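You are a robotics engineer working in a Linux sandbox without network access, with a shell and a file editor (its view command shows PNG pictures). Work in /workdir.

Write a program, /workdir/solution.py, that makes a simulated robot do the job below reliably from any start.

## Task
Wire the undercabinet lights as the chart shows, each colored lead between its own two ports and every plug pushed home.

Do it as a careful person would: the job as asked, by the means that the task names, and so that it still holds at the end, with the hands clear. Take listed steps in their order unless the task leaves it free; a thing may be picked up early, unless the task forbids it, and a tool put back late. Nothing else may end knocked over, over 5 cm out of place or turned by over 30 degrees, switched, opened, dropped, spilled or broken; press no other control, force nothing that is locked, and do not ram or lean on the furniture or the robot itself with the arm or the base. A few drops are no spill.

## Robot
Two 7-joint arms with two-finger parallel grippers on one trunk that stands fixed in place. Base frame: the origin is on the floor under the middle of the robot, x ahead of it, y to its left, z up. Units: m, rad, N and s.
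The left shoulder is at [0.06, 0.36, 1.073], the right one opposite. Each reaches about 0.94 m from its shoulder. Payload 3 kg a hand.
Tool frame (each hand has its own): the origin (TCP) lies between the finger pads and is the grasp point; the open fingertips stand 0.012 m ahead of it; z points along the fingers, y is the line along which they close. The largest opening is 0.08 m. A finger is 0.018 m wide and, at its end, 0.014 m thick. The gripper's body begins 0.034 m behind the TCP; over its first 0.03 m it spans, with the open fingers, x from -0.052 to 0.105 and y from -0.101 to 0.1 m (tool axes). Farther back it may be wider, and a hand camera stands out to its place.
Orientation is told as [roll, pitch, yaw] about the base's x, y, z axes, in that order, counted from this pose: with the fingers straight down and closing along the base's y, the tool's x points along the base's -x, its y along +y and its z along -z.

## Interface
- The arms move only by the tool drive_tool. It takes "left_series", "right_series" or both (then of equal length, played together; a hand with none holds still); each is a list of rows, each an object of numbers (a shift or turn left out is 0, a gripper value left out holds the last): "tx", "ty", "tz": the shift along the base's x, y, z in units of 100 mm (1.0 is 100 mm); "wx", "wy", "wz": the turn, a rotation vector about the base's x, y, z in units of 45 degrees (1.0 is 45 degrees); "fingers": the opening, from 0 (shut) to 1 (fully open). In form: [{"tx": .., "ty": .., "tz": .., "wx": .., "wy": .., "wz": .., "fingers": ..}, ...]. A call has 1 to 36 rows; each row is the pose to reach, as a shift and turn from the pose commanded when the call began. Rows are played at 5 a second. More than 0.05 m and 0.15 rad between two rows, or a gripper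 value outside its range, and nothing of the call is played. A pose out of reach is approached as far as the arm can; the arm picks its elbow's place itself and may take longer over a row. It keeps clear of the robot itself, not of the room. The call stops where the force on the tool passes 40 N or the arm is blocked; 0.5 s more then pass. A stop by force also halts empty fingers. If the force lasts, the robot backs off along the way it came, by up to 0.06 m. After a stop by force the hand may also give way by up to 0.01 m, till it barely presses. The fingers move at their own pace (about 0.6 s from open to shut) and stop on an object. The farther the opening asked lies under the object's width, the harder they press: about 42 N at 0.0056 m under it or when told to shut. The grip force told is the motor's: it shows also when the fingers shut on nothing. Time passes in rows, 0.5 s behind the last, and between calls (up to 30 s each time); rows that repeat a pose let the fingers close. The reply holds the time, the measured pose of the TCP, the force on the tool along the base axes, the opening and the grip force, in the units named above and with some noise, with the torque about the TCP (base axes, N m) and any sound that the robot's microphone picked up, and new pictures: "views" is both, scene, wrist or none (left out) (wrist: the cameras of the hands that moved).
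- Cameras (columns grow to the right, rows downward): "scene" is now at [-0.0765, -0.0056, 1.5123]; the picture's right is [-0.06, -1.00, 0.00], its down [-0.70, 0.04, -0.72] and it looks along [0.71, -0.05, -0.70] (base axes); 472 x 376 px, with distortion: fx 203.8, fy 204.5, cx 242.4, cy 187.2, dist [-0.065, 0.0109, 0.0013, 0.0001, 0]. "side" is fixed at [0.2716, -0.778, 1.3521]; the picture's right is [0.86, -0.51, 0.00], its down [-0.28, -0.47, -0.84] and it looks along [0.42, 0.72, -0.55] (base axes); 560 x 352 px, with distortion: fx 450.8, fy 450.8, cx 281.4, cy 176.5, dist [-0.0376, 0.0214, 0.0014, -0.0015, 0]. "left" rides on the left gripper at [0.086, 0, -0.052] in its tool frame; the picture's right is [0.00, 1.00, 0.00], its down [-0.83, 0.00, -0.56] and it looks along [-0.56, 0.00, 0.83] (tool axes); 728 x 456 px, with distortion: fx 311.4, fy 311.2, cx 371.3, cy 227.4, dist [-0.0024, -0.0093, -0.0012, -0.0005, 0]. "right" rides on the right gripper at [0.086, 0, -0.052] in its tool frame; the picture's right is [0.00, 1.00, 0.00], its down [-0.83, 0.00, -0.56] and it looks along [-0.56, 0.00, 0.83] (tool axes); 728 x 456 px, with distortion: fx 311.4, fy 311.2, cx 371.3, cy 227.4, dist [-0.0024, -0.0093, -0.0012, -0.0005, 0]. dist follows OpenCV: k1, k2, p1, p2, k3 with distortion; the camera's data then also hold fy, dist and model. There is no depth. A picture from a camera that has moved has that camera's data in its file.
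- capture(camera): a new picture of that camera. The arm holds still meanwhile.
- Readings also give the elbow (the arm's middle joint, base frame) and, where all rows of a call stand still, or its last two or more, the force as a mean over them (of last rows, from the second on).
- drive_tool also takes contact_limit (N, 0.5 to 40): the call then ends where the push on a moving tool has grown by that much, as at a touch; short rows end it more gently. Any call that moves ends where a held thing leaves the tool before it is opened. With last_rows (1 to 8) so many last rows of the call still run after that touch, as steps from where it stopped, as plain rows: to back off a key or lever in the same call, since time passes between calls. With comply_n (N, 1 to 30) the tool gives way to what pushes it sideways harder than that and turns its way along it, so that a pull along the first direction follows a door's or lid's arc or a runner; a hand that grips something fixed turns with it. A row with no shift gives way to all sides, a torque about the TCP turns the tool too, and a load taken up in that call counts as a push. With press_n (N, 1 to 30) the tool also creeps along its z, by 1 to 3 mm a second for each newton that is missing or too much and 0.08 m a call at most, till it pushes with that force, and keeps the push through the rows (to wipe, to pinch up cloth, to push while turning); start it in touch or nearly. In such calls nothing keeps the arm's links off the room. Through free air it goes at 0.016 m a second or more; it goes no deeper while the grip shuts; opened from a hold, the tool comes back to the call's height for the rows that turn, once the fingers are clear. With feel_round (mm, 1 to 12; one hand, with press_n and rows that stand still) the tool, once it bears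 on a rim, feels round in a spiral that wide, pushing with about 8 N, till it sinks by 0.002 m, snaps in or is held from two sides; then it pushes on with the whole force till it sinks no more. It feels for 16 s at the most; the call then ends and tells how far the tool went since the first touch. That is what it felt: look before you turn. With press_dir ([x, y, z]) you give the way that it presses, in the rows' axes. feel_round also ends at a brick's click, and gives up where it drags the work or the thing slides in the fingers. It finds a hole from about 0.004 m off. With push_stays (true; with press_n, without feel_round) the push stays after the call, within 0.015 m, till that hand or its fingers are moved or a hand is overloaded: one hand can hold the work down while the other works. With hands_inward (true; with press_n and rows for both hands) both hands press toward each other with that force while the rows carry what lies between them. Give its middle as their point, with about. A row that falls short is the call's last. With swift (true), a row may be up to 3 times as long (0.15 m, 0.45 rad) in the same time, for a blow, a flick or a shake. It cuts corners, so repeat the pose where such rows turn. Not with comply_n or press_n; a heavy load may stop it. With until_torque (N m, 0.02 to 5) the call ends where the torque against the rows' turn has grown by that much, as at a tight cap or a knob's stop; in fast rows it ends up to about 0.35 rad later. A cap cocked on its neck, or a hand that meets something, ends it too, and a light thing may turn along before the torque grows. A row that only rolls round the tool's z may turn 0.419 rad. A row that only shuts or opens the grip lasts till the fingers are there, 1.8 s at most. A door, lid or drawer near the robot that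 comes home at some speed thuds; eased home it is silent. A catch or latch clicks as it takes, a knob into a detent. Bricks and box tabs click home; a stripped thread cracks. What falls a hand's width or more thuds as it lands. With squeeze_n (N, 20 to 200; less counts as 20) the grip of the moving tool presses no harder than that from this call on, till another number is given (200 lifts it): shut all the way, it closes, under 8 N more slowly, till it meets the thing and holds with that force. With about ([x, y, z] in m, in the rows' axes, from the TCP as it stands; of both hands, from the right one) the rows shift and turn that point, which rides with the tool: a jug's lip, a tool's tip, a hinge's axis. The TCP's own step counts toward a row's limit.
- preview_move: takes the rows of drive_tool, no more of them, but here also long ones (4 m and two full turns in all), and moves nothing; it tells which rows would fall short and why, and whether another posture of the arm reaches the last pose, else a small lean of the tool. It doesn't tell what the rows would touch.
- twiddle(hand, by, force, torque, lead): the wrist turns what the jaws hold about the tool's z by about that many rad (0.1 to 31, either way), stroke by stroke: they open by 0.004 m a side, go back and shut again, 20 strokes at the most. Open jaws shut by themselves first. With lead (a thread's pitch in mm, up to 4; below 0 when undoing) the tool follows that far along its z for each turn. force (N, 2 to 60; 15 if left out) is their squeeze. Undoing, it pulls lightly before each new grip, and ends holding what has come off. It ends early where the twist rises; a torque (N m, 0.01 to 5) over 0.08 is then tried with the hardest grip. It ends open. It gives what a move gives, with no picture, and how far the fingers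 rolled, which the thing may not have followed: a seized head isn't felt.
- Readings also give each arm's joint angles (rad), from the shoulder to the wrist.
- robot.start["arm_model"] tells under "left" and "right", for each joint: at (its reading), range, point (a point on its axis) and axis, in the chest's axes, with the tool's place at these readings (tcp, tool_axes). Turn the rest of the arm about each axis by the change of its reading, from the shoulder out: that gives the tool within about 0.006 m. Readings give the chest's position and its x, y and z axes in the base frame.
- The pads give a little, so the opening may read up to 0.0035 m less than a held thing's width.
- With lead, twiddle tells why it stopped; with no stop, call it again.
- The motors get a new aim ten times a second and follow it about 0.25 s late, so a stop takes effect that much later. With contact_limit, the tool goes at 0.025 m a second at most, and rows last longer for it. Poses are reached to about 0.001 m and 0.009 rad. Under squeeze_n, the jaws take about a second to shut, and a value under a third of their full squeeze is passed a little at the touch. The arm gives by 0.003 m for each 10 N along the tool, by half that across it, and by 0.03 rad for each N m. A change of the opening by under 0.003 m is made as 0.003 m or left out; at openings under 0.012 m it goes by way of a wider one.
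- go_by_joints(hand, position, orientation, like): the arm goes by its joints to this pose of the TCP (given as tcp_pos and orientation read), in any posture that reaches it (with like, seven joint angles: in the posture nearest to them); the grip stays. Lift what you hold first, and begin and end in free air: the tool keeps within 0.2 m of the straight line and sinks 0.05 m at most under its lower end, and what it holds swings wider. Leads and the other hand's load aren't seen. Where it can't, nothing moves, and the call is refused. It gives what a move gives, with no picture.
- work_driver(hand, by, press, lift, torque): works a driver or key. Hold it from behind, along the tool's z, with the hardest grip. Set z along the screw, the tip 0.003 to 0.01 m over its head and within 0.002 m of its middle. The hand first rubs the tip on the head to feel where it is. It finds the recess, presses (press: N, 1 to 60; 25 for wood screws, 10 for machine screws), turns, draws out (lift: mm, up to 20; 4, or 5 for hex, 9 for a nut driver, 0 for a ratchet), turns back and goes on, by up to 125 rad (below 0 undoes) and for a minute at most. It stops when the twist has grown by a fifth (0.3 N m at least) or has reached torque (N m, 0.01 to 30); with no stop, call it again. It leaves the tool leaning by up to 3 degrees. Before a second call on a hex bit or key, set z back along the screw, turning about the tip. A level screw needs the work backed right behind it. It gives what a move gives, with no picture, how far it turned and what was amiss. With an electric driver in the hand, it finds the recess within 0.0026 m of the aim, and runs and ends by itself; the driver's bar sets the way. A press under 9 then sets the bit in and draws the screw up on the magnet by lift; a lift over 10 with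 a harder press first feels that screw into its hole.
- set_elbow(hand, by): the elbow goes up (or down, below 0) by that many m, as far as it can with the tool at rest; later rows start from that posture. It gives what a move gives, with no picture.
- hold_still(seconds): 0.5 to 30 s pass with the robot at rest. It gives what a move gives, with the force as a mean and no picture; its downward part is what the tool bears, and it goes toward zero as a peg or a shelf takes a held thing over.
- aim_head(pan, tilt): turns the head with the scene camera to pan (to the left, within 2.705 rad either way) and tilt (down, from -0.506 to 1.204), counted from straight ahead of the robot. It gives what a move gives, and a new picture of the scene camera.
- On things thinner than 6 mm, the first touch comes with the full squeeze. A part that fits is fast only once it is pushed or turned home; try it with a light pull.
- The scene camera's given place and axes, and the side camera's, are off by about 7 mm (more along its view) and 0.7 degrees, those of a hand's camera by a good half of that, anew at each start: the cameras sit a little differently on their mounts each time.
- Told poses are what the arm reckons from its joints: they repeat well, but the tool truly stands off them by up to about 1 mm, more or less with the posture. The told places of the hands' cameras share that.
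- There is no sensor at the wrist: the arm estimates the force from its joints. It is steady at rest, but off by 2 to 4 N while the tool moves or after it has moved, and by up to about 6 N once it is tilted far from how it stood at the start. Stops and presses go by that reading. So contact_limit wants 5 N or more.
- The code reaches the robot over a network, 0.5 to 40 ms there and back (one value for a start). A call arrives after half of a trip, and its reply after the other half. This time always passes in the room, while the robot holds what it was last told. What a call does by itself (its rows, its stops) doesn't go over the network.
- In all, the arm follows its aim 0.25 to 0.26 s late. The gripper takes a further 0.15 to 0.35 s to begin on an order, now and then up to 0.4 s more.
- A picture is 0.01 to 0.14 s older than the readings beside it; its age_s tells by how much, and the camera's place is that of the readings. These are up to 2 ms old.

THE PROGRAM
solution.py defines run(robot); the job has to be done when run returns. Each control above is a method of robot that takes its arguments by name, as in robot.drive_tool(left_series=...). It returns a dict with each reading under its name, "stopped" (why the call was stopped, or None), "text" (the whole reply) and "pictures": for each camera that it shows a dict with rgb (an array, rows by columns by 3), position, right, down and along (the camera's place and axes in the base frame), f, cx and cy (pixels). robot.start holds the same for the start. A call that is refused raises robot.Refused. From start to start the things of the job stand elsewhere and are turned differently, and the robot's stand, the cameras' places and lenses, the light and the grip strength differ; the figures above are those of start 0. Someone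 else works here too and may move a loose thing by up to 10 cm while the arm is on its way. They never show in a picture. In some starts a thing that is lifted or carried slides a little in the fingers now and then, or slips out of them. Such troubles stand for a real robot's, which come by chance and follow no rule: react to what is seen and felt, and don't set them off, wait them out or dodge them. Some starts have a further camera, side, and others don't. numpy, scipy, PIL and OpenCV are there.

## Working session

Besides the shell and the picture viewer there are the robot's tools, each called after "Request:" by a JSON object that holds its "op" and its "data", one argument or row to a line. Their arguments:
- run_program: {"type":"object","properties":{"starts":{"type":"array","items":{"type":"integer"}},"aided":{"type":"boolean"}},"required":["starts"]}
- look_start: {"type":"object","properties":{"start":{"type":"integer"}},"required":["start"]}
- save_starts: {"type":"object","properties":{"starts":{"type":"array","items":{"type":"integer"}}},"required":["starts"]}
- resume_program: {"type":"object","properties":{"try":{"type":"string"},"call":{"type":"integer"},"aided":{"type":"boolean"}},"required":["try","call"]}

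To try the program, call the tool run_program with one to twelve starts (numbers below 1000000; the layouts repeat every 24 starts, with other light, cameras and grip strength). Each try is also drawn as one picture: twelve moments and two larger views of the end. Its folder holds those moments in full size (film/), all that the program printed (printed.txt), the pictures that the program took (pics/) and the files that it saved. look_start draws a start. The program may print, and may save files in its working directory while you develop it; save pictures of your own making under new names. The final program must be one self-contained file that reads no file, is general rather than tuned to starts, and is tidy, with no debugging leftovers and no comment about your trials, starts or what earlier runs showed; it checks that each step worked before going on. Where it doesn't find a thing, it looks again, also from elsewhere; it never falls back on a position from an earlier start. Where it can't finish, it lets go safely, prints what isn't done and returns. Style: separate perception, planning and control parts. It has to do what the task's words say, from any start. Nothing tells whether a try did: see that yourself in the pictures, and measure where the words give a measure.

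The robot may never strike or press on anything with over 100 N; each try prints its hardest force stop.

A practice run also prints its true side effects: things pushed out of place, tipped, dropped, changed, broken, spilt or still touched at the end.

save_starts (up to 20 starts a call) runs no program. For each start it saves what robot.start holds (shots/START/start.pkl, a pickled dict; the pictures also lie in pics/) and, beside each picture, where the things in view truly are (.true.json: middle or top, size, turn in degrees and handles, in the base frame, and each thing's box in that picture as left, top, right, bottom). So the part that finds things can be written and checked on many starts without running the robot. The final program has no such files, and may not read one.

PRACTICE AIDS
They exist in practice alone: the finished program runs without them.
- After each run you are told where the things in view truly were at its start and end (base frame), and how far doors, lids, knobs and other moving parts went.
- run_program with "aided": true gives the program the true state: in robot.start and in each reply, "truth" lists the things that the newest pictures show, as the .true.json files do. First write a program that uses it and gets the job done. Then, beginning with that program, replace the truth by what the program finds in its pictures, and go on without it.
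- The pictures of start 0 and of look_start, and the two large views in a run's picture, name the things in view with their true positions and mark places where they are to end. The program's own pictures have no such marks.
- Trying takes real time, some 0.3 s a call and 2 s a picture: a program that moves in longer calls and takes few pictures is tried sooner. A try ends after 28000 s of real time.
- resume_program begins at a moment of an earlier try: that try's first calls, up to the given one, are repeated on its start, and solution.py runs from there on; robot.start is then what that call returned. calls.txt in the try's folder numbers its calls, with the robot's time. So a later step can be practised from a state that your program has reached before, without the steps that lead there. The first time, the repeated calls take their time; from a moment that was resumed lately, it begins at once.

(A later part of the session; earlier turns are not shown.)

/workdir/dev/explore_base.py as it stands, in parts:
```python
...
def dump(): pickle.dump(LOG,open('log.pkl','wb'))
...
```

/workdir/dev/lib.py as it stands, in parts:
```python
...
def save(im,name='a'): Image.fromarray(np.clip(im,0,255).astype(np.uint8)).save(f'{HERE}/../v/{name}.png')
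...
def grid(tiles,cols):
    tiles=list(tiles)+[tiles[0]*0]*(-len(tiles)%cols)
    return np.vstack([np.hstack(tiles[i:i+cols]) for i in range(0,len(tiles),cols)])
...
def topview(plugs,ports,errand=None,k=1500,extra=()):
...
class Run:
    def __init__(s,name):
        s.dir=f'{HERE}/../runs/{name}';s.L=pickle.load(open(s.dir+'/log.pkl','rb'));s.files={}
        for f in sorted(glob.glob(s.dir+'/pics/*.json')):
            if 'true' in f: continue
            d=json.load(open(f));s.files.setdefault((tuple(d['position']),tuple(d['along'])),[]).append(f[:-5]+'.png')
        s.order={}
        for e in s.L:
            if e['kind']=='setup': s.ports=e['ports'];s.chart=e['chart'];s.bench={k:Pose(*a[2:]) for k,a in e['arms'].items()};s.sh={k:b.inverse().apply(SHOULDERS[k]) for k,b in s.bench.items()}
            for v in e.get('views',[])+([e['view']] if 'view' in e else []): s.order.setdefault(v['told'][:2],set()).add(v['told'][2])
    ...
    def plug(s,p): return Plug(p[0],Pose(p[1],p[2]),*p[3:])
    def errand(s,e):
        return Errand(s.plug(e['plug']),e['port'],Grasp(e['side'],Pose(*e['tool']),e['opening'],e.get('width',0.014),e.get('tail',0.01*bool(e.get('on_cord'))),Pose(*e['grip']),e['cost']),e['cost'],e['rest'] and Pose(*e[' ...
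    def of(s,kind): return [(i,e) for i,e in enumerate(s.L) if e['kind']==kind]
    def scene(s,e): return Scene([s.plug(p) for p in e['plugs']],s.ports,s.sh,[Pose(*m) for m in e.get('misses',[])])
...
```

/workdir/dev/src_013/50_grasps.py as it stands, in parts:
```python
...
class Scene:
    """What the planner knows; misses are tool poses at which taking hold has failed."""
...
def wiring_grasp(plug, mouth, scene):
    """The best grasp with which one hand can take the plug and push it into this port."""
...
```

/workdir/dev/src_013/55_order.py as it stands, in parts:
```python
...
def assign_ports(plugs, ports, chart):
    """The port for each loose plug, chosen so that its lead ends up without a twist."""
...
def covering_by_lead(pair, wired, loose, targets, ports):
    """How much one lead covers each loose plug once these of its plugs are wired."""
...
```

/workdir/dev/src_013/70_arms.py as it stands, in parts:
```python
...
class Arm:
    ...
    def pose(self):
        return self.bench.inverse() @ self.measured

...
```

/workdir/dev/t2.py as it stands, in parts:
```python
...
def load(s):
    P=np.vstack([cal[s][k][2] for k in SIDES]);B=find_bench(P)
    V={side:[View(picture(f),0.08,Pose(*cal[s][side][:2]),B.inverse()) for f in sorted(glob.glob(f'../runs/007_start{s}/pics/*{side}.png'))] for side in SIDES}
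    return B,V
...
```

```bash
cd /workdir/dev; cat src/35_plugs.py; cat t36.py
```

```text
def fused_evidence(views, colour, points):
    """The views' evidence for a colour at these places, nearer views counting for more."""
    total, weights = 0.0, 0.15
    for view in views:
        values = sample(view.evidence[colour], view.project(points))
        weight = np.minimum(0.3 / np.linalg.norm(points - view.pose.p, axis=-1), 1.5) ** 2
        total = total + weight * values
        weights = weights + weight * (values != 0.0)
    return total / weights


def share_of_leads(views, places):
    """How much of the bench top around each place the views show as leads, or do not show."""
    around = [(x, y, CORD_RADIUS) for x, y in itertools.product(np.linspace(-0.027, 0.027, 19), repeat=2)]
    values = np.array([sample(np.max(list(view.evidence.values()), 0), view.project(places[:, None] + around))
                       for view in views])
    return (np.maximum(values, 0.0).mean((0, 2)) + 0.002) / ((values != 0.0).mean((0, 2)) + 0.002)


def outline_model():
    """Points on a plug's edges: place, edge direction, the two faces that meet, and rounding."""
    bevel = 0.0008
    low = np.array([PLUG_REAR, -PLUG_HALF, -PLUG_HALF]) + bevel
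    high = np.array([PLUG_FRONT, PLUG_HALF, PLUG_HALF]) - bevel
    rows = []
    for along, first, second in ((0, 1, 2), (1, 0, 2), (2, 0, 1)):
        shares = (0.12, 0.37, 0.63, 0.88) if along == 0 else (0.22, 0.78)
        for a, b, share in itertools.product((0, 1), (0, 1), shares):
            mix = np.zeros(3)
            mix[[along, first, second]] = share, a, b
            faces = np.eye(3)[[first, second]] * [[2 * a - 1], [2 * b - 1]]
            rows.append((low + mix * (high - low), np.eye(3)[along], *faces, bevel))
    return [np.array(column) for column in zip(*rows)]


OUTLINE = outline_model()
SLEEVE_PLACES = np.repeat([-0.016, -0.019, -0.022], 2)
SLEEVE_RADII = np.repeat([0.0040, 0.0036, 0.0033], 2)
BODY_POINTS = np.array(list(itertools.product(np.linspace(PLUG_REAR + 0.003, PLUG_FRONT - 0.003, 5),
                                              (-0.004, 0.0, 0.004), [0.0])))


def outline(pose, eye):
    """Points on the plug's silhouette as seen from the eye, and its outward normals there."""
    places, directions, first, second, rounding = OUTLINE
    sight = unit(places - pose.inverse().apply(eye))
    on_edge = (sight * first).sum(1) * (sight * second).sum(1) < 0
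    normals = unit(np.cross(sight, directions))
    normals *= np.sign((normals * (first + second)).sum(1))[:, None]
    sleeve = SLEEVE_PLACES[:, None] * [1.0, 0.0, 0.0]
    flanks = unit(np.cross(sleeve - pose.inverse().apply(eye), [1.0, 0.0, 0.0]))
    flanks[1::2] *= -1
    points = np.vstack([(places + rounding[:, None] * normals)[on_edge],
                        sleeve + SLEEVE_RADII[:, None] * flanks])
    return pose.apply(points), np.vstack([normals[on_edge], flanks]) @ pose.axes.T


def edge_offsets(view, colour, pose, reach):
    """Silhouette points, their normals, how far out the seen edge lies, and how clear it is."""
    points, normals = outline(pose, view.pose.p)
    reach = max(reach, 2.5 / view.pixels_per_metre(pose.p))
    steps = np.linspace(-reach, reach, 13)[:, None]
    profile = sample(view.evidence[colour], view.project(points[:, None] + steps * normals[:, None]))
    clarity = ramp(profile[:, :2].mean(1), 0.1, 0.7) * ramp(profile[:, -2:].mean(1), -0.35, -0.85)
    return points, normals, reach * np.trapezoid(profile, axis=1) / 12, clarity


def fit_plug(views, colour, start, spread, expected=None):
    """Fit a plug's pose to its silhouettes.

    spread tells how far the pose may be from the expected one: shifts, then turns, in
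    that pose's own axes.  Each view may also be a little off by itself.
    """
    expected = expected or start
    pose, slack = start, np.zeros((len(views), 3))
    for reach in (0.006, 0.005, 0.004, 0.003, 0.0025, 0.002):
        stray = np.r_[(pose.p - expected.p) @ expected.axes,
                      turn_between(expected.axes, pose.axes) @ expected.axes]
        sigmas = np.r_[spread, np.tile([0.0007, 0.0007, 0.0003], len(views))]
        rows, targets = [np.diag(1 / sigmas)], [-np.r_[stray, np.zeros(slack.size)] / sigmas]
        for k, view in enumerate(views):
            shifted = pose.shifted(view.pose.axes[:, :2] @ slack[k, :2])
            points, normals, offsets, clarity = edge_offsets(view, colour, shifted, reach)
            noise = 0.0003 + 0.6 / view.pixels_per_metre(pose.p)
            weights = clarity / noise / np.hypot(1.0, 2 * (offsets - slack[k, 2]) / reach)
            block = np.zeros((len(points), len(sigmas)))
            block[:, :3] = normals @ expected.axes
            block[:, 3:6] = np.cross(points - shifted.p, normals) @ expected.axes
            block[:, 6 + 3 * k:9 + 3 * k] = np.c_[normals @ view.pose.axes[:, :2], np.ones(len(points))]
            rows.append(block * weights[:, None])
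            targets.append((offsets + block[:, 6 + 3 * k:8 + 3 * k] @ slack[k, :2]) * weights)
        step = np.linalg.lstsq(np.vstack(rows), np.concatenate(targets), rcond=None)[0]
        pose = Pose(pose.p + expected.axes @ step[:3],
                    Rotation.from_rotvec(expected.axes @ step[3:6]).as_matrix() @ pose.axes)
        slack = step[6:].reshape(-1, 3)
    return pose


def plug_likeness(views, colour, pose):
    """From 0 to 1: how well the colour fills the plug's body and ends at its outline."""
    filled = fused_evidence(views, colour, pose.apply(BODY_POINTS)).mean()
    edges = [clarity * ramp(abs(offsets), 0.003, 0.001)
             for view in views if sample(view.clear, view.project(pose.p)) > 0.5
             for _, _, offsets, clarity in [edge_offsets(view, colour, pose, 0.004)]]
    return max(filled, 0.0) * np.sqrt(np.concatenate(edges).mean()) if edges else 0.0


def plug_guesses(views, colour):
    """Rough poses of level plugs of this colour, the likeliest first."""
    step = 0.002
    xs, ys = np.arange(-BENCH_DEPTH - 0.03, 0.02, step), np.arange(-BENCH_HALF_WIDTH, BENCH_HALF_WIDTH, step)
    inside = np.vstack([BODY_POINTS[:, :2], [(x, 0.0) for x in (-0.014, -0.018, -0.022, -0.026)] * 2])
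    outside = np.array([(x, sign * y) for sign in (-1, 1) for x, y in (
        (0.022, 0.005), (0.01, 0.012), (0.001, 0.012), (-0.008, 0.012), (-0.019, 0.008), (-0.023, 0.007))])
    headings = np.arange(24) * np.pi / 12
    cells = np.einsum("hij,nj->hni", frame(headings)[:, :2, :2], np.vstack([inside, outside])) / step
    weights = np.r_[np.full(len(inside), 0.6 / len(inside)), np.full(len(outside), -0.4 / len(outside))]
    found = []
    for height in (PLUG_HALF, 0.016, 0.026, 0.036):
        grid = ((xs[0], ys[0], height), (step, 0.0, 0.0), (0.0, step, 0.0), (len(xs), len(ys)))
        layers = np.array([view.flatten(view.evidence[colour], *grid) for view in views])
        level = layers.sum(0) / ((layers != 0).sum(0, dtype=np.float32) + 0.15)
        centres = np.argwhere(cv2.blur(level, (5, 5)) > 0.3)[:, ::-1]
        if len(centres):
            scores = sample(level, centres[:, None, None] + cells) @ weights - 3.0 * height
            found += [(row.max(), (xs[i], ys[j], height), headings[row.argmax()])
                      for (i, j), row in zip(centres, scores)]
    guesses = []
    for score, place, heading in sorted(found, reverse=True):
        if score > 0.25 and all(np.hypot(*(place - other.p)[:2]) > 0.013 for other in guesses):
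            guesses.append(Pose(np.array(place), frame(heading)))
    return guesses


LYING_FLAT = np.array([0.01, 0.01, 0.0002, 0.005, 0.005, 0.5])
LYING_ANYHOW = np.array([0.01, 0.01, 0.008, 0.06, 0.15, 0.5])
PROPPED_UP = np.array([0.01, 0.01, 0.008, 0.3, 0.3, 0.5])


def settle_plug(views, colour, guess):
    """The pose of a loose plug, flat on the bench unless the views clearly say otherwise, and its likeness."""
    level = Pose(guess.p, frame(guess.heading))
    pose = fit_plug(views, colour, guess, LYING_ANYHOW, level)
    if pose.p[2] < PLUG_HALF + 0.003 and abs(pose.rise) < 0.09:
        flat = Pose(np.r_[pose.p[:2], PLUG_HALF], frame(pose.heading))
        pose = fit_plug(views, colour, pose, LYING_FLAT, flat)
    likeness = plug_likeness(views, colour, pose)
    if likeness < 0.6 or pose.rise < -0.3:
        on_its_nose = Pose(np.r_[guess.p[:2], 0.017], frame(guess.heading, -0.65, 0.4))
        propped = fit_plug(views, colour, on_its_nose, PROPPED_UP)
        if propped.rise < -0.63 and (better := plug_likeness(views, colour, propped)) > likeness + 0.03:
            return propped, better
    return pose, likeness


def overlaps(pose, other):
    """Whether a plug at this pose would share its place with the other plug or its sleeve."""
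    body = pose.apply([(x, 0.0, 0.0) for x in (-0.008, 0.0, 0.008)])
    whole = other.apply([(x, 0.0, 0.0) for x in np.arange(-0.026, 0.012, 0.004)])
    return np.linalg.norm((body[:, None] - whole) * (1.0, 1.0, 0.5), axis=-1).min() < 0.0095


def find_loose_plugs(views, colour, count, taken):
    """Up to so many poses of plugs of this colour, other than those already taken."""
    found = []
    for guess in plug_guesses(views, colour)[:12]:
        if not any(overlaps(guess, other) for other in taken + [pose for pose, likeness in found if likeness > 0.6]):
            found.append(settle_plug(views, colour, guess))
    chosen = []
    for pose, likeness in sorted(found, key=lambda entry: -entry[1]):
        if likeness > 0.24 and not any(overlaps(pose, other) for other in taken + chosen):
            chosen.append(pose)
    return chosen[:count]


def trace_cord(views, colour, pose, length=0.55 * CORD_LENGTH, step=0.005, width=70):
    """Follow the cord from a plug's sleeve by a beam search; stop where it is lost."""
    swings, dips = (a.ravel() for a in np.meshgrid(np.linspace(-0.36, 0.36, 7), (-0.13, 0.0, 0.13)))
    bends = 4.0 * swings ** 2 + 5.0 * dips ** 2
    paths = pose.apply([[SLEEVE_END, 0.0, 0.0]])[None]
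    headings = np.array([pose.heading + np.pi])
    rises, scores = np.array([-pose.rise]), np.zeros((1, 1))
    for _ in range(round(length / step)):
        heading, rise = (headings[:, None] + swings).ravel(), (rises[:, None] + dips).ravel()
        parents = np.repeat(np.arange(len(paths)), len(swings))
        ends = paths[parents, -1] + step * np.stack(
            [np.cos(heading) * np.cos(rise), np.sin(heading) * np.cos(rise), np.sin(rise)], 1)
        grounded = ends[:, 2] < CORD_RADIUS
        ends[grounded, 2], rise[grounded] = CORD_RADIUS, 0.0
        seen = fused_evidence(views, colour, np.stack([ends, (ends + paths[parents, -1]) / 2])).mean(0)
        total = (scores[parents, -1] + seen - np.tile(bends, len(paths))
                 - 4.0 * ends[:, 2] - 0.5 * rise ** 2 - 2.0 * (ends[:, 0] > 0))
        order = np.argsort(-total)[:6 * width]
        cells = np.c_[ends[order] / 0.0015, heading[order] / 0.2].round()
        keep = order[np.sort(np.unique(cells, axis=0, return_index=True)[1])[:width]]
        paths = np.concatenate([paths[parents[keep]], ends[keep, None]], 1)
        scores = np.c_[scores[parents[keep]], total[keep]]
        headings, rises = heading[keep], rise[keep]
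    return paths[0, :max((scores[0] + 0.25 * np.arange(scores.shape[1])).argmax(), 2) + 1]


@dataclass(frozen=True, eq=False)
class Plug:
    """A plug with its half of the cord.

    port is the port that it is home in, if any.  A hidden plug is known only by its cord.
    """

    colour: str
    pose: Pose
    cord: np.ndarray
    port: int | None = None
    hidden: bool = False


def home_pose(mouth):
    return Pose(mouth - (PLUG_FRONT, 0.0, 0.0), np.eye(3))


def port_evidence(views, colour, mouth):
    """From -1 to 1: how clearly the views show a plug of this colour in the port, home or not."""
    rear = [(x, 0.0, 0.0) for x in np.linspace(SLEEVE_END, PLUG_REAR + 0.006, 8)]
    return fused_evidence(views, colour, home_pose(mouth).apply(rear)).mean()


def hidden_partner(views, plug):
    """The plug at the far end of this one's cord, as far as the cord can be followed."""
    cord = trace_cord(views, plug.colour, plug.pose, CORD_LENGTH)[::-1]
    if path_length(cord) < 0.5 * CORD_LENGTH:
        return []
    x, y, _ = cord[0] - cord[2]
    axes = frame(np.arctan2(y, x))
    place = np.r_[(cord[0] - SLEEVE_END * axes[:, 0])[:2], max(cord[0, 2], PLUG_HALF)]
    return [Plug(plug.colour, Pose(place, axes), cord[:len(cord) // 2], hidden=True)]


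def find_plugs(views, ports, chart, filled):
    """All the plugs that can be found; filled holds the ports whose plugs are home."""
    plugs = []
    for colour in COLOURS:
        own = [port for port, wanted in enumerate(chart) if wanted == colour]
        homes = [port for port in own if port in filled]
        poses = [home_pose(ports[port]) for port in homes]
        if len(poses) < 2:
            poses += find_loose_plugs(views, colour, 2 - len(poses), poses)
        for port in own:
            ajar = home_pose(ports[port]).shifted((-0.004, 0.0, 0.0))
            if not any(overlaps(ajar, pose) for pose in poses) and port_evidence(views, colour, ports[port]) > 0.4:
                poses.append(ajar)
        pair = [Plug(colour, pose, trace_cord(views, colour, pose), port)
                for pose, port in zip(poses, (homes + [None, None])[:2])]
        plugs += pair + (hidden_partner(views, pair[0]) if len(pair) == 1 else [])
    return plugs


def has_moved(view, plug):
    """Whether a new view shows that the plug or its cord is no longer where it was seen."""
    points = np.vstack([plug.pose.apply(BODY_POINTS), plug.cord])
    near = cv2.dilate(view.evidence[plug.colour], np.ones((9, 9)))
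    values = sample(near, view.project(points[np.linalg.norm(points - view.pose.p, axis=1) < 0.25]))
    return (values < -0.6).sum() > 8 + (values > 0.0).sum()


def cross_edge_contrast(view, places, axes):
    """How well the picture shows the three cross edges of a plug, for each of these poses."""
    logs = np.log(cv2.GaussianBlur(view.rgb.astype(np.float32), (0, 0), 0.8) + 12.0)
    steps = cv2.Sobel(logs, -1, 0, 1, ksize=1)
    across, beside_cord = np.linspace(-1.0, 1.0, 8), np.r_[np.linspace(-1.0, -0.75, 4), np.linspace(0.75, 1.0, 4)]
    edges = np.array([[(x, y, z) for y in ys] for x, ys, z in ((PLUG_FRONT, 0.0047 * across, PLUG_HALF),
                                                               (PLUG_REAR, 0.0057 * across, PLUG_HALF),
                                                               (PLUG_REAR, 0.0063 * beside_cord, -PLUG_HALF))])
    points = np.einsum("...ij,ekj->...eki", axes, 0.96 * edges) + places[:, None, None]
    contrast = np.linalg.norm(np.median(sample(steps, view.project(points)), axis=2), axis=-1)
    return np.tanh(contrast / 0.18) @ (2.0, 1.0, 1.0)


def pin_height_error(view, expected):
    """How much higher than expected the pin of a held plug is."""
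    lifts, rises = (a.ravel() for a in np.meshgrid(np.linspace(-0.008, 0.008, 65), np.linspace(-0.42, 0.42, 25)))
    contrast = cross_edge_contrast(view, expected.apply(lifts[:, None] * UP), expected.axes @ frame(0.0, rises))
    best = (contrast - 100.0 * abs(lifts) - 2.9 * abs(rises)).argmax()
    return lifts[best] + PIN_TIP * np.sin(rises[best])


def standing_out(views, ports):
    """For each port: how much farther out than most of the others its plug stands."""
    trials, gaps = np.arange(-0.004, 0.0125, 0.00025), []
    for mouth in ports:
        places = home_pose(mouth).p - np.outer(trials, (1.0, 0.0, 0.0))
        contrast = sum(cross_edge_contrast(view, places, np.eye(3)) / np.linalg.norm(mouth - view.pose.p) ** 4
                       for view in views if sample(view.clear, view.project(mouth + PLUG_HALF * UP)) > 0.5)
        gaps.append(trials[np.argmax(contrast)])
    return gaps - np.median(gaps)
from lib import *
t=[]
for a in sys.argv[1:]:
    name,port=a.split(':');R=Run(name);port=int(port);c=R.chart[port];m=R.ports[port]
    i,e=R.of('inspect')[-1];V=[R.view(v) for v in e['views']]
    print([(x['centre'],x['tilt'],x['yaw'],x['size']) for x in e['truth'] if c+' plug' in x['name']])
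    for v in sorted(V,key=lambda v:abs(v.pose.p[1]-m[1]))[:2]: t.append(crop_overlay(v,home_pose(m),0.07,450)[::-1,::-1])
save(grid(t,2))
```

```bash
cd /workdir/dev; cat > tops.py <<'EOF'
from lib import *
# tops.py run [y0 y1]: top views of all surveys
R=Run(sys.argv[1]);S=R.of('survey');t=[]
y0,y1=(float(sys.argv[2]),float(sys.argv[3])) if len(sys.argv)>3 else (0.45,-0.45)
k=int(min(900,440/(y0-y1)))
a,b=(int(sys.argv[4]),int(sys.argv[5])) if len(sys.argv)>5 else (0,99)
for n,(i,e) in enumerate(S):
    if not a<=n<=b: continue
    E=R.errand(e['errand']) if e['errand'] else None
    top=topview([R.plug(p) for p in e['plugs']],R.ports,E,k)[:int(.29*k),int((0.5-y0)*k):int((0.5-y1)*k)].copy()
    cv2.putText(top,'%d %s'%(n,E and '%s%d%s %.1f'%(E.plug.colour[:3],E.port,'/S' if E.rest else '',E.cost)),(5,top.shape[0]-6),0,0.5,(255,255,255),1);top[:,-2:]=0
    t.append(top)
save(grid(t,4),os.environ.get('O','a'))
EOF
O=a python tops.py 013_start1019 0.45 -0.15 0 19; O=b python tops.py 013_start1018 0.45 -0.15 0 19
```

```text
(no output)
```

View /workdir/v/a.png

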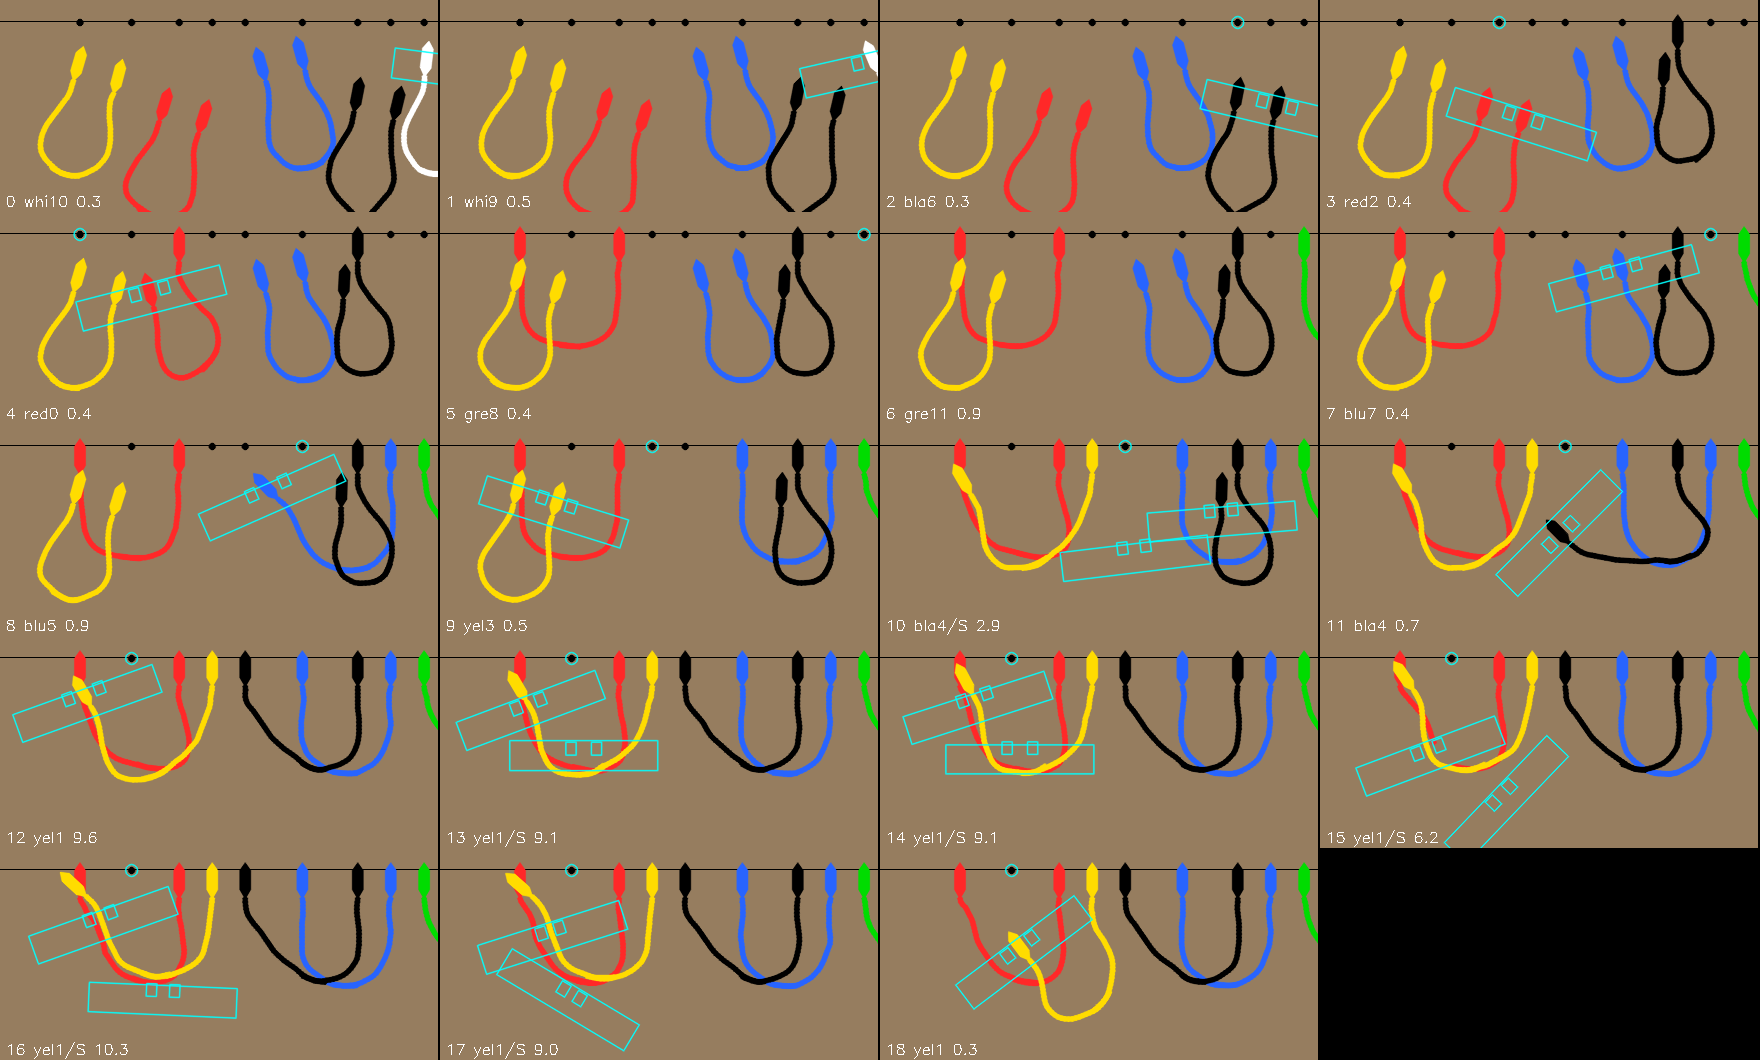

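View /workdir/v/b.png

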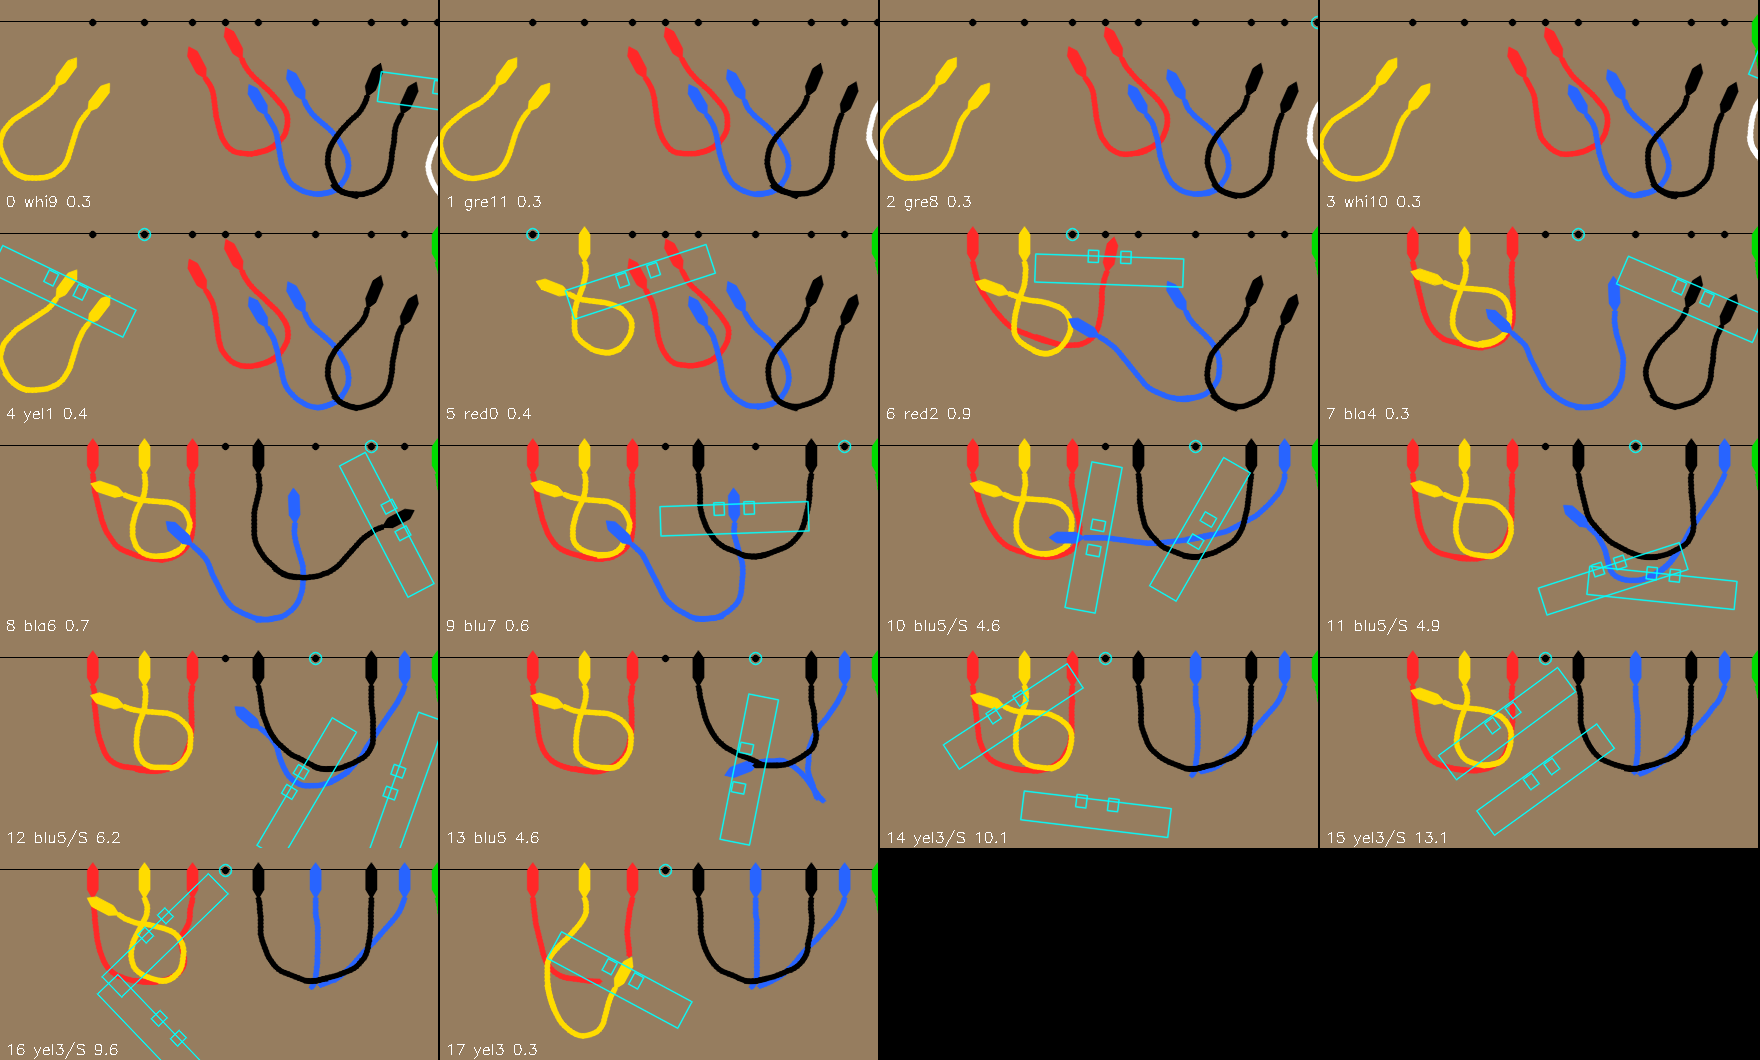

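```bash
cd /workdir/dev; cat > t41.py <<'EOF'
from lib import *
from multiprocessing import Pool
def one(name):
    R=Run(name);S=R.of('survey');out=[];hist=[]
    for n,(i,e) in enumerate(S):
        sc=replace(R.scene(e),misses=[]);T=assign_ports(sc.plugs,R.ports,R.chart)
        c={port:(99 if p.hidden else min(wiring_grasp(p,R.ports[port],sc).cost,99),p) for p,port in T.items()}
        E=e['errand'];pred={}
        if E and E['rest'] is None:
            me=[p for p,port in T.items() if port==E['port']]
            if me:
                pair=[p for p in sc.plugs if p.colour==me[0].colour];loose=list(T)
                pred=dict(zip(T.values(),covering_by_lead(pair,frozenset(me),loose,T,R.ports)))
        hist.append((c,E,pred,sc))
    rows=[]
    for port in range(12):
        es=[n for n,h in enumerate(hist) if h[1] and h[1]['port']==port]
        if not es: continue
        first=es[0];cost=hist[first][0].get(port,(99,))[0]
        if len(es)==1 and cost<3: continue
        n=first
        while n>0 and hist[n-1][0].get(port,(99,))[0]>3: n-=1
        if n==0: why='start';pr=0
        else:
            E=hist[n-1][1];pr=hist[n-1][2].get(port,0)
            same=E['plug'][0]==R.chart[port]
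            half=any(p.colour==R.chart[port] and p.port is not None for p in hist[n-1][3].plugs)
            a,b=hist[n-1][0].get(port),hist[n][0].get(port)
            mv=np.linalg.norm(a[1].pose.p-b[1].pose.p)*1000 if a and b else -1
            why='%s %s%s%d%s moved %.0f'%('own' if same else 'other','(half) ' if half else '',E['plug'][0][:3],E['port'],'/S' if E['rest'] else '',mv)
        rows.append((len(es),'%s %s%d at %d errands %d cost %.1f pred %.1f %s'%(name[:3]+'_'+name[9:],R.chart[port][:3],port,n,len(es),cost,pr,why)))
    return rows
names=[os.path.basename(d) for d in sorted(glob.glob('../runs/01[123]_*')) if os.path.exists(d+'/log.pkl')]
with Pool(2) as P: rows=sum(P.map(one,names),[])
print(len(names))
for k,r in sorted(rows,key=lambda r:-r[0]): print(r)
EOF
OMP_NUM_THREADS=1 python t41.py
```

```text
28
011_10 whi10 at 3 errands 10 cost 0.3 pred 0.0 other (half) gre8 moved 0
013_1020 blu5 at 5 errands 8 cost 7.6 pred 0.0 other red0 moved 19
011_16 blu7 at 2 errands 7 cost 6.5 pred 0.0 own blu5 moved 77
013_1017 red0 at 4 errands 7 cost 7.7 pred 0.5 other (half) yel3 moved 0
013_1019 yel1 at 5 errands 7 cost 6.6 pred 1.0 other red0 moved 1
013_1010 whi10 at 2 errands 5 cost 5.0 pred 1.0 other gre8 moved 11
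011_15 yel1 at 5 errands 4 cost 6.5 pred 0.7 other (half) red0 moved 5
011_17 red0 at 8 errands 4 cost 7.6 pred 0.0 other (half) yel3 moved 5
013_1018 yel3 at 5 errands 4 cost 99.0 pred 0.3 own yel1 moved 35
013_1018 blu5 at 7 errands 4 cost 6.5 pred 0.0 other red2 moved 35
011_6 red0 at 1 errands 3 cost 6.4 pred 0.1 own red2 moved 75
011_7 yel1 at 5 errands 3 cost 6.8 pred 1.0 other (half) red0 moved 4
011_7 bla4 at 2 errands 3 cost 9.6 pred 0.0 other blu5 moved 1
011_8 bla6 at 5 errands 3 cost 99.0 pred 0.0 own bla4 moved 37
012_1 bla4 at 12 errands 3 cost 6.6 pred 0.6 other blu5 moved 6
012_18 yel1 at 4 errands 3 cost 99.0 pred 1.0 other red0 moved 68
012_23 red0 at 5 errands 3 cost 6.5 pred 0.8 other (half) yel1 moved 37
012_23 blu5 at 13 errands 3 cost 6.5 pred 0.0 own blu7/S moved 65
011_10 yel3 at 7 errands 2 cost 7.6 pred 0.2 own yel1 moved 28
011_10 blu5 at 8 errands 2 cost 6.8 pred 0.0 other bla6 moved 1
011_11 yel1 at 9 errands 2 cost 6.8 pred 0.8 other (half) red0 moved 2
011_11 gre11 at 11 errands 2 cost 1.0 pred 0.0 other (half) yel1 moved 0
011_15 whi10 at 7 errands 2 cost 6.4 pred 0.7 own whi9 moved 1
011_17 blu7 at 3 errands 2 cost 6.4 pred 0.0 other (half) bla4 moved 23
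011_6 gre8 at 5 errands 2 cost 6.3 pred 0.9 other (half) whi10 moved 4
011_7 whi9 at 7 errands 2 cost 6.3 pred 0.0 own whi10 moved 20
011_8 yel3 at 2 errands 2 cost 6.5 pred 0.1 own yel1 moved 63
012_0 gre8 at 10 errands 2 cost 5.1 pred 1.0 other (half) whi9 moved 2
012_1 yel1 at 5 errands 2 cost 6.7 pred 0.6 other (half) red0 moved 1
012_1 whi10 at 2 errands 2 cost 6.3 pred 1.0 other gre8 moved 0
012_18 yel3 at 4 errands 2 cost 6.8 pred 0.2 other red0 moved 3
012_18 blu7 at 3 errands 2 cost 62.4 pred 0.4 own blu5 moved 57
012_19 red0 at 12 errands 2 cost 6.3 pred 0.0 own red2 moved 39
012_19 red2 at 7 errands 2 cost 99.0 pred 0.0 other yel3 moved 55
012_20 bla6 at 2 errands 2 cost 7.2 pred 0.7 other blu7 moved 2
012_21 red0 at 7 errands 2 cost 6.6 pred 0.4 other (half) yel3 moved 6
012_21 blu5 at 11 errands 2 cost 6.6 pred 1.0 other (half) bla4 moved 3
012_23 blu7 at 11 errands 2 cost 6.3 pred 0.0 other bla6 moved 0
013_1010 yel1 at 12 errands 2 cost 6.5 pred 0.9 other red0 moved 1
013_1010 red2 at 13 errands 2 cost 7.2 pred 0.4 other (half) yel3 moved 39
013_1011 red0 at 4 errands 2 cost 6.5 pred 0.7 own red2 moved 1
013_1011 yel1 at 12 errands 2 cost 6.7 pred 1.0 other (half) red0 moved 3
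013_1012 bla6 at 2 errands 2 cost 6.4 pred 0.6 other blu5 moved 0
013_1013 yel1 at 3 errands 2 cost 6.3 pred 0.0 own yel3 moved 26
013_1013 blu7 at 8 errands 2 cost 99.0 pred 0.6 own blu5 moved 41
013_1014 yel3 at 3 errands 2 cost 5.4 pred 1.0 other (half) red2 moved 8
013_1015 yel1 at 9 errands 2 cost 6.8 pred 1.0 other (half) red0 moved 3
013_1015 bla6 at 12 errands 2 cost 99.0 pred 1.0 other blu7 moved 2
013_1015 whi9 at 3 errands 2 cost 6.3 pred 0.0 own whi10 moved 20
013_1016 yel3 at 1 errands 2 cost 99.0 pred 0.1 own yel1 moved 71
013_1016 bla6 at 8 errands 2 cost 99.0 pred 0.0 own bla4 moved 31
013_1016 blu7 at 6 errands 2 cost 10.6 pred 0.0 own blu5 moved 78
013_1017 bla6 at 2 errands 2 cost 7.6 pred 0.0 other red2 moved 0
013_1017 whi10 at 12 errands 2 cost 6.4 pred 0.0 other (half) gre8 moved 1
013_1019 bla4 at 10 errands 2 cost 3.0 pred 0.0 other (half) yel3 moved 0
013_1020 red0 at 3 errands 2 cost 6.4 pred 0.6 other (half) yel1 moved 4
013_1020 bla4 at 9 errands 2 cost 6.5 pred 0.8 own bla6 moved 23
013_1020 gre8 at 6 errands 2 cost 10.6 pred 0.0 own gre11 moved 44
013_1020 whi10 at 6 errands 2 cost 0.3 pred 0.2 other gre11 moved 30
013_1021 red0 at 0 errands 2 cost 99.0 pred 0.0 start
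013_1021 bla4 at 1 errands 2 cost 4.5 pred 0.8 other blu5 moved 0
013_1021 whi9 at 6 errands 2 cost 6.4 pred 0.9 other gre8 moved 2
011_16 yel3 at 4 errands 1 cost 4.1 pred 0.0 own yel1 moved 42
011_6 blu5 at 11 errands 1 cost 3.3 pred 0.0 other (half) gre8 moved 0
013_1011 bla4 at 1 errands 1 cost 5.2 pred 0.6 other blu5 moved 0
013_1012 bla4 at 12 errands 1 cost 4.1 pred 0.0 own bla6 moved 91
013_1013 gre8 at 13 errands 1 cost 3.3 pred 0.1 own gre11 moved 2
```

```bash
cd /workdir/dev; cat > t42.py <<'EOF'
from lib import *
from multiprocessing import Pool
def one(name):
    R=Run(name);S=R.of('survey');rows=[]
    for (i,e),(j,f) in zip(S,S[1:]):
        E=e['errand']
        if not E or E['rest'] is not None: continue
        c=E['plug'][0];A=[R.plug(p) for p in e['plugs'] if p[0]==c];B=[R.plug(p) for p in f['plugs'] if p[0]==c]
        if len(A)<2 or any(p.port is not None or p.hidden for p in A) or len(B)<2 or sum(p.port is not None for p in B)!=1: continue
        A.sort(key=lambda p:np.linalg.norm(p.pose.p-E['plug'][1]));B.sort(key=lambda p:p.port is None)
        other=[p for p,k in enumerate(R.chart) if k==c and p!=E['port']][0]
        sc=Scene(B,R.ports,R.sh,[]);own=99 if B[1].hidden else wiring_grasp(B[1],R.ports[other],sc).cost
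        sc=replace(R.scene(f),misses=[]);b=[p for p in sc.plugs if p.colour==c and p.port is None][0]
        full=99 if b.hidden else wiring_grasp(b,R.ports[other],sc).cost
        rows.append(dict(name=name,c=c,port=E['port'],other=other,mouth=R.ports[E['port']],mouth2=R.ports[other],A=[(p.pose.p,p.pose.axes,p.cord) for p in A],B=[(p.pose.p,p.pose.axes,p.cord) for p in B],own=own,full=full,hidden=B[1].hidden))
    return rows
names=[os.path.basename(d) for d in sorted(glob.glob('../runs/01[0123]_*')+glob.glob('../runs/00[89]_*')) if os.path.exists(d+'/log.pkl')]
def safe(n):
    try: return one(n)
    except Exception as e: print(n,repr(e));return []
with Pool(2) as P: rows=sum(P.map(safe,names),[])
pickle.dump(rows,open('drag.pkl','wb'));print(len(rows),sum(r['own']>3 for r in rows),sum(r['full']>3 for r in rows))
EOF
OMP_NUM_THREADS=1 python t42.py; grep -l " pop" ../runs/*/log.txt | head; python - <<'EOF'
import pickle,numpy as np,matplotlib
matplotlib.use('Agg');import matplotlib.pyplot as P
rows=pickle.load(open('/workdir/dev/drag.pkl','rb'))
f,ax=P.subplots(1,3,figsize=(18,7))
for r in rows:
    s=np.sign(r['mouth2'][1]-r['mouth'][1]);m=r['mouth']
    a,b,b2=r['A'][0][0],r['A'][1][0],r['B'][1][0]
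    col='r' if r['own']>3 else 'orange' if r['full']>3 else 'g'
    ax[0].plot([(b[1]-m[1])*s,(b2[1]-m[1])*s],[b[0],b2[0]],color=col,lw=.6);ax[0].plot((b2[1]-m[1])*s,b2[0],'.',color=col)
    ax[1].plot((b[1]-m[1])*s,(b2[1]-m[1])*s,'.',color=col)
    ax[2].plot((b[1]-m[1])*s,b[0],'.',color=col)
for a in ax:a.grid()
P.tight_layout();P.savefig('/workdir/v/a.png',dpi=90)
EOF
```

```text
206 24 55
../runs/009_start5/log.txt
../runs/011_start10/log.txtTraceback (most recent call last):
  File "<stdin>", line 1, in <module>
ModuleNotFoundError: No module named 'matplotlib'
```

View /workdir/v/a.png

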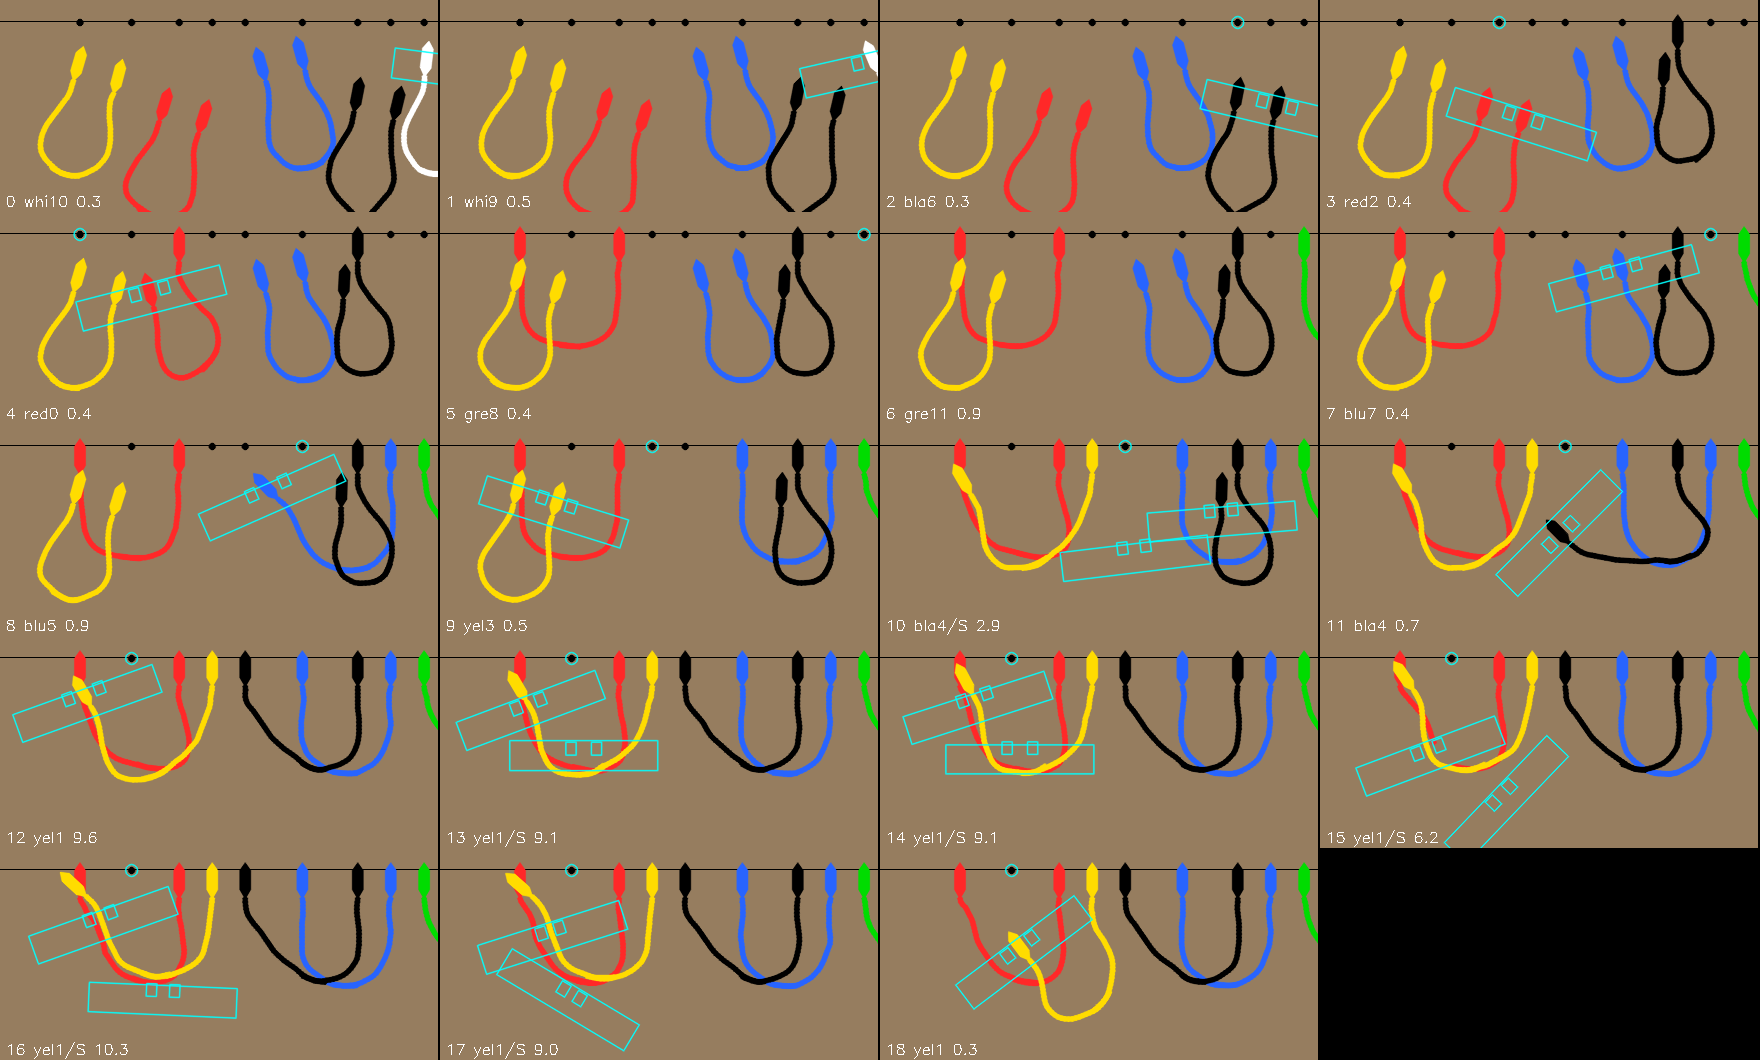

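```bash
cd /workdir/dev; grep -h " pop" ../runs/*/log.txt | cut -c1-330; cat > t43.py <<'EOF'
from lib import *
rows=pickle.load(open('drag.pkl','rb'));k=2600
im=np.full((1300,1300,3),255,np.uint8)
f=lambda u,x,o:(int(450+u*k),int(40+o-x*k))
for o in (0,650):
    for u in np.arange(-.15,.33,.05): cv2.line(im,f(u,0,o),f(u,-.22,o),(0,0,0) if abs(u)<1e-6 else (220,220,220))
    for x in np.arange(0,-.23,-.05): cv2.line(im,f(-.15,x,o),f(.32,x,o),(220,220,220))
for r in rows:
    s=np.sign(r['mouth2'][1]-r['mouth'][1]);m=r['mouth']
    a,b,b2=r['A'][0][0],r['A'][1][0],r['B'][1][0]
    col=(255,0,0) if r['own']>3 else (255,160,0) if r['full']>3 else (0,160,0)
    p,q=f((b[1]-m[1])*s,b[0],0),f((b2[1]-m[1])*s,b2[0],0)
    cv2.line(im,p,q,col,1,cv2.LINE_AA);cv2.circle(im,q,4,col,-1)
    p=f((b[1]-m[1])*s,b[0],650);cv2.circle(im,p,4,col,-1);d=r['A'][1][1][:,0]*.012;cv2.line(im,p,f((b[1]+d[1]-m[1])*s,b[0]+d[0],650),col,1,cv2.LINE_AA)
save(im)
EOF
python t43.py
```

```text
  #168 drive_tool t 303.1 [('r', 3)]  ([0.5752, -0.2141, 0.8486], [-2.0, -0.0, 1.0], 0.0242)  ['heard: pop']
  #310 drive_tool t 626.8 [('r', 3)] {'contact_limit': 8.0} ([0.747, -0.1951, 0.7749], [1.0, -0.0, -1.0], 0.0029)  ['heard: pop']
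```

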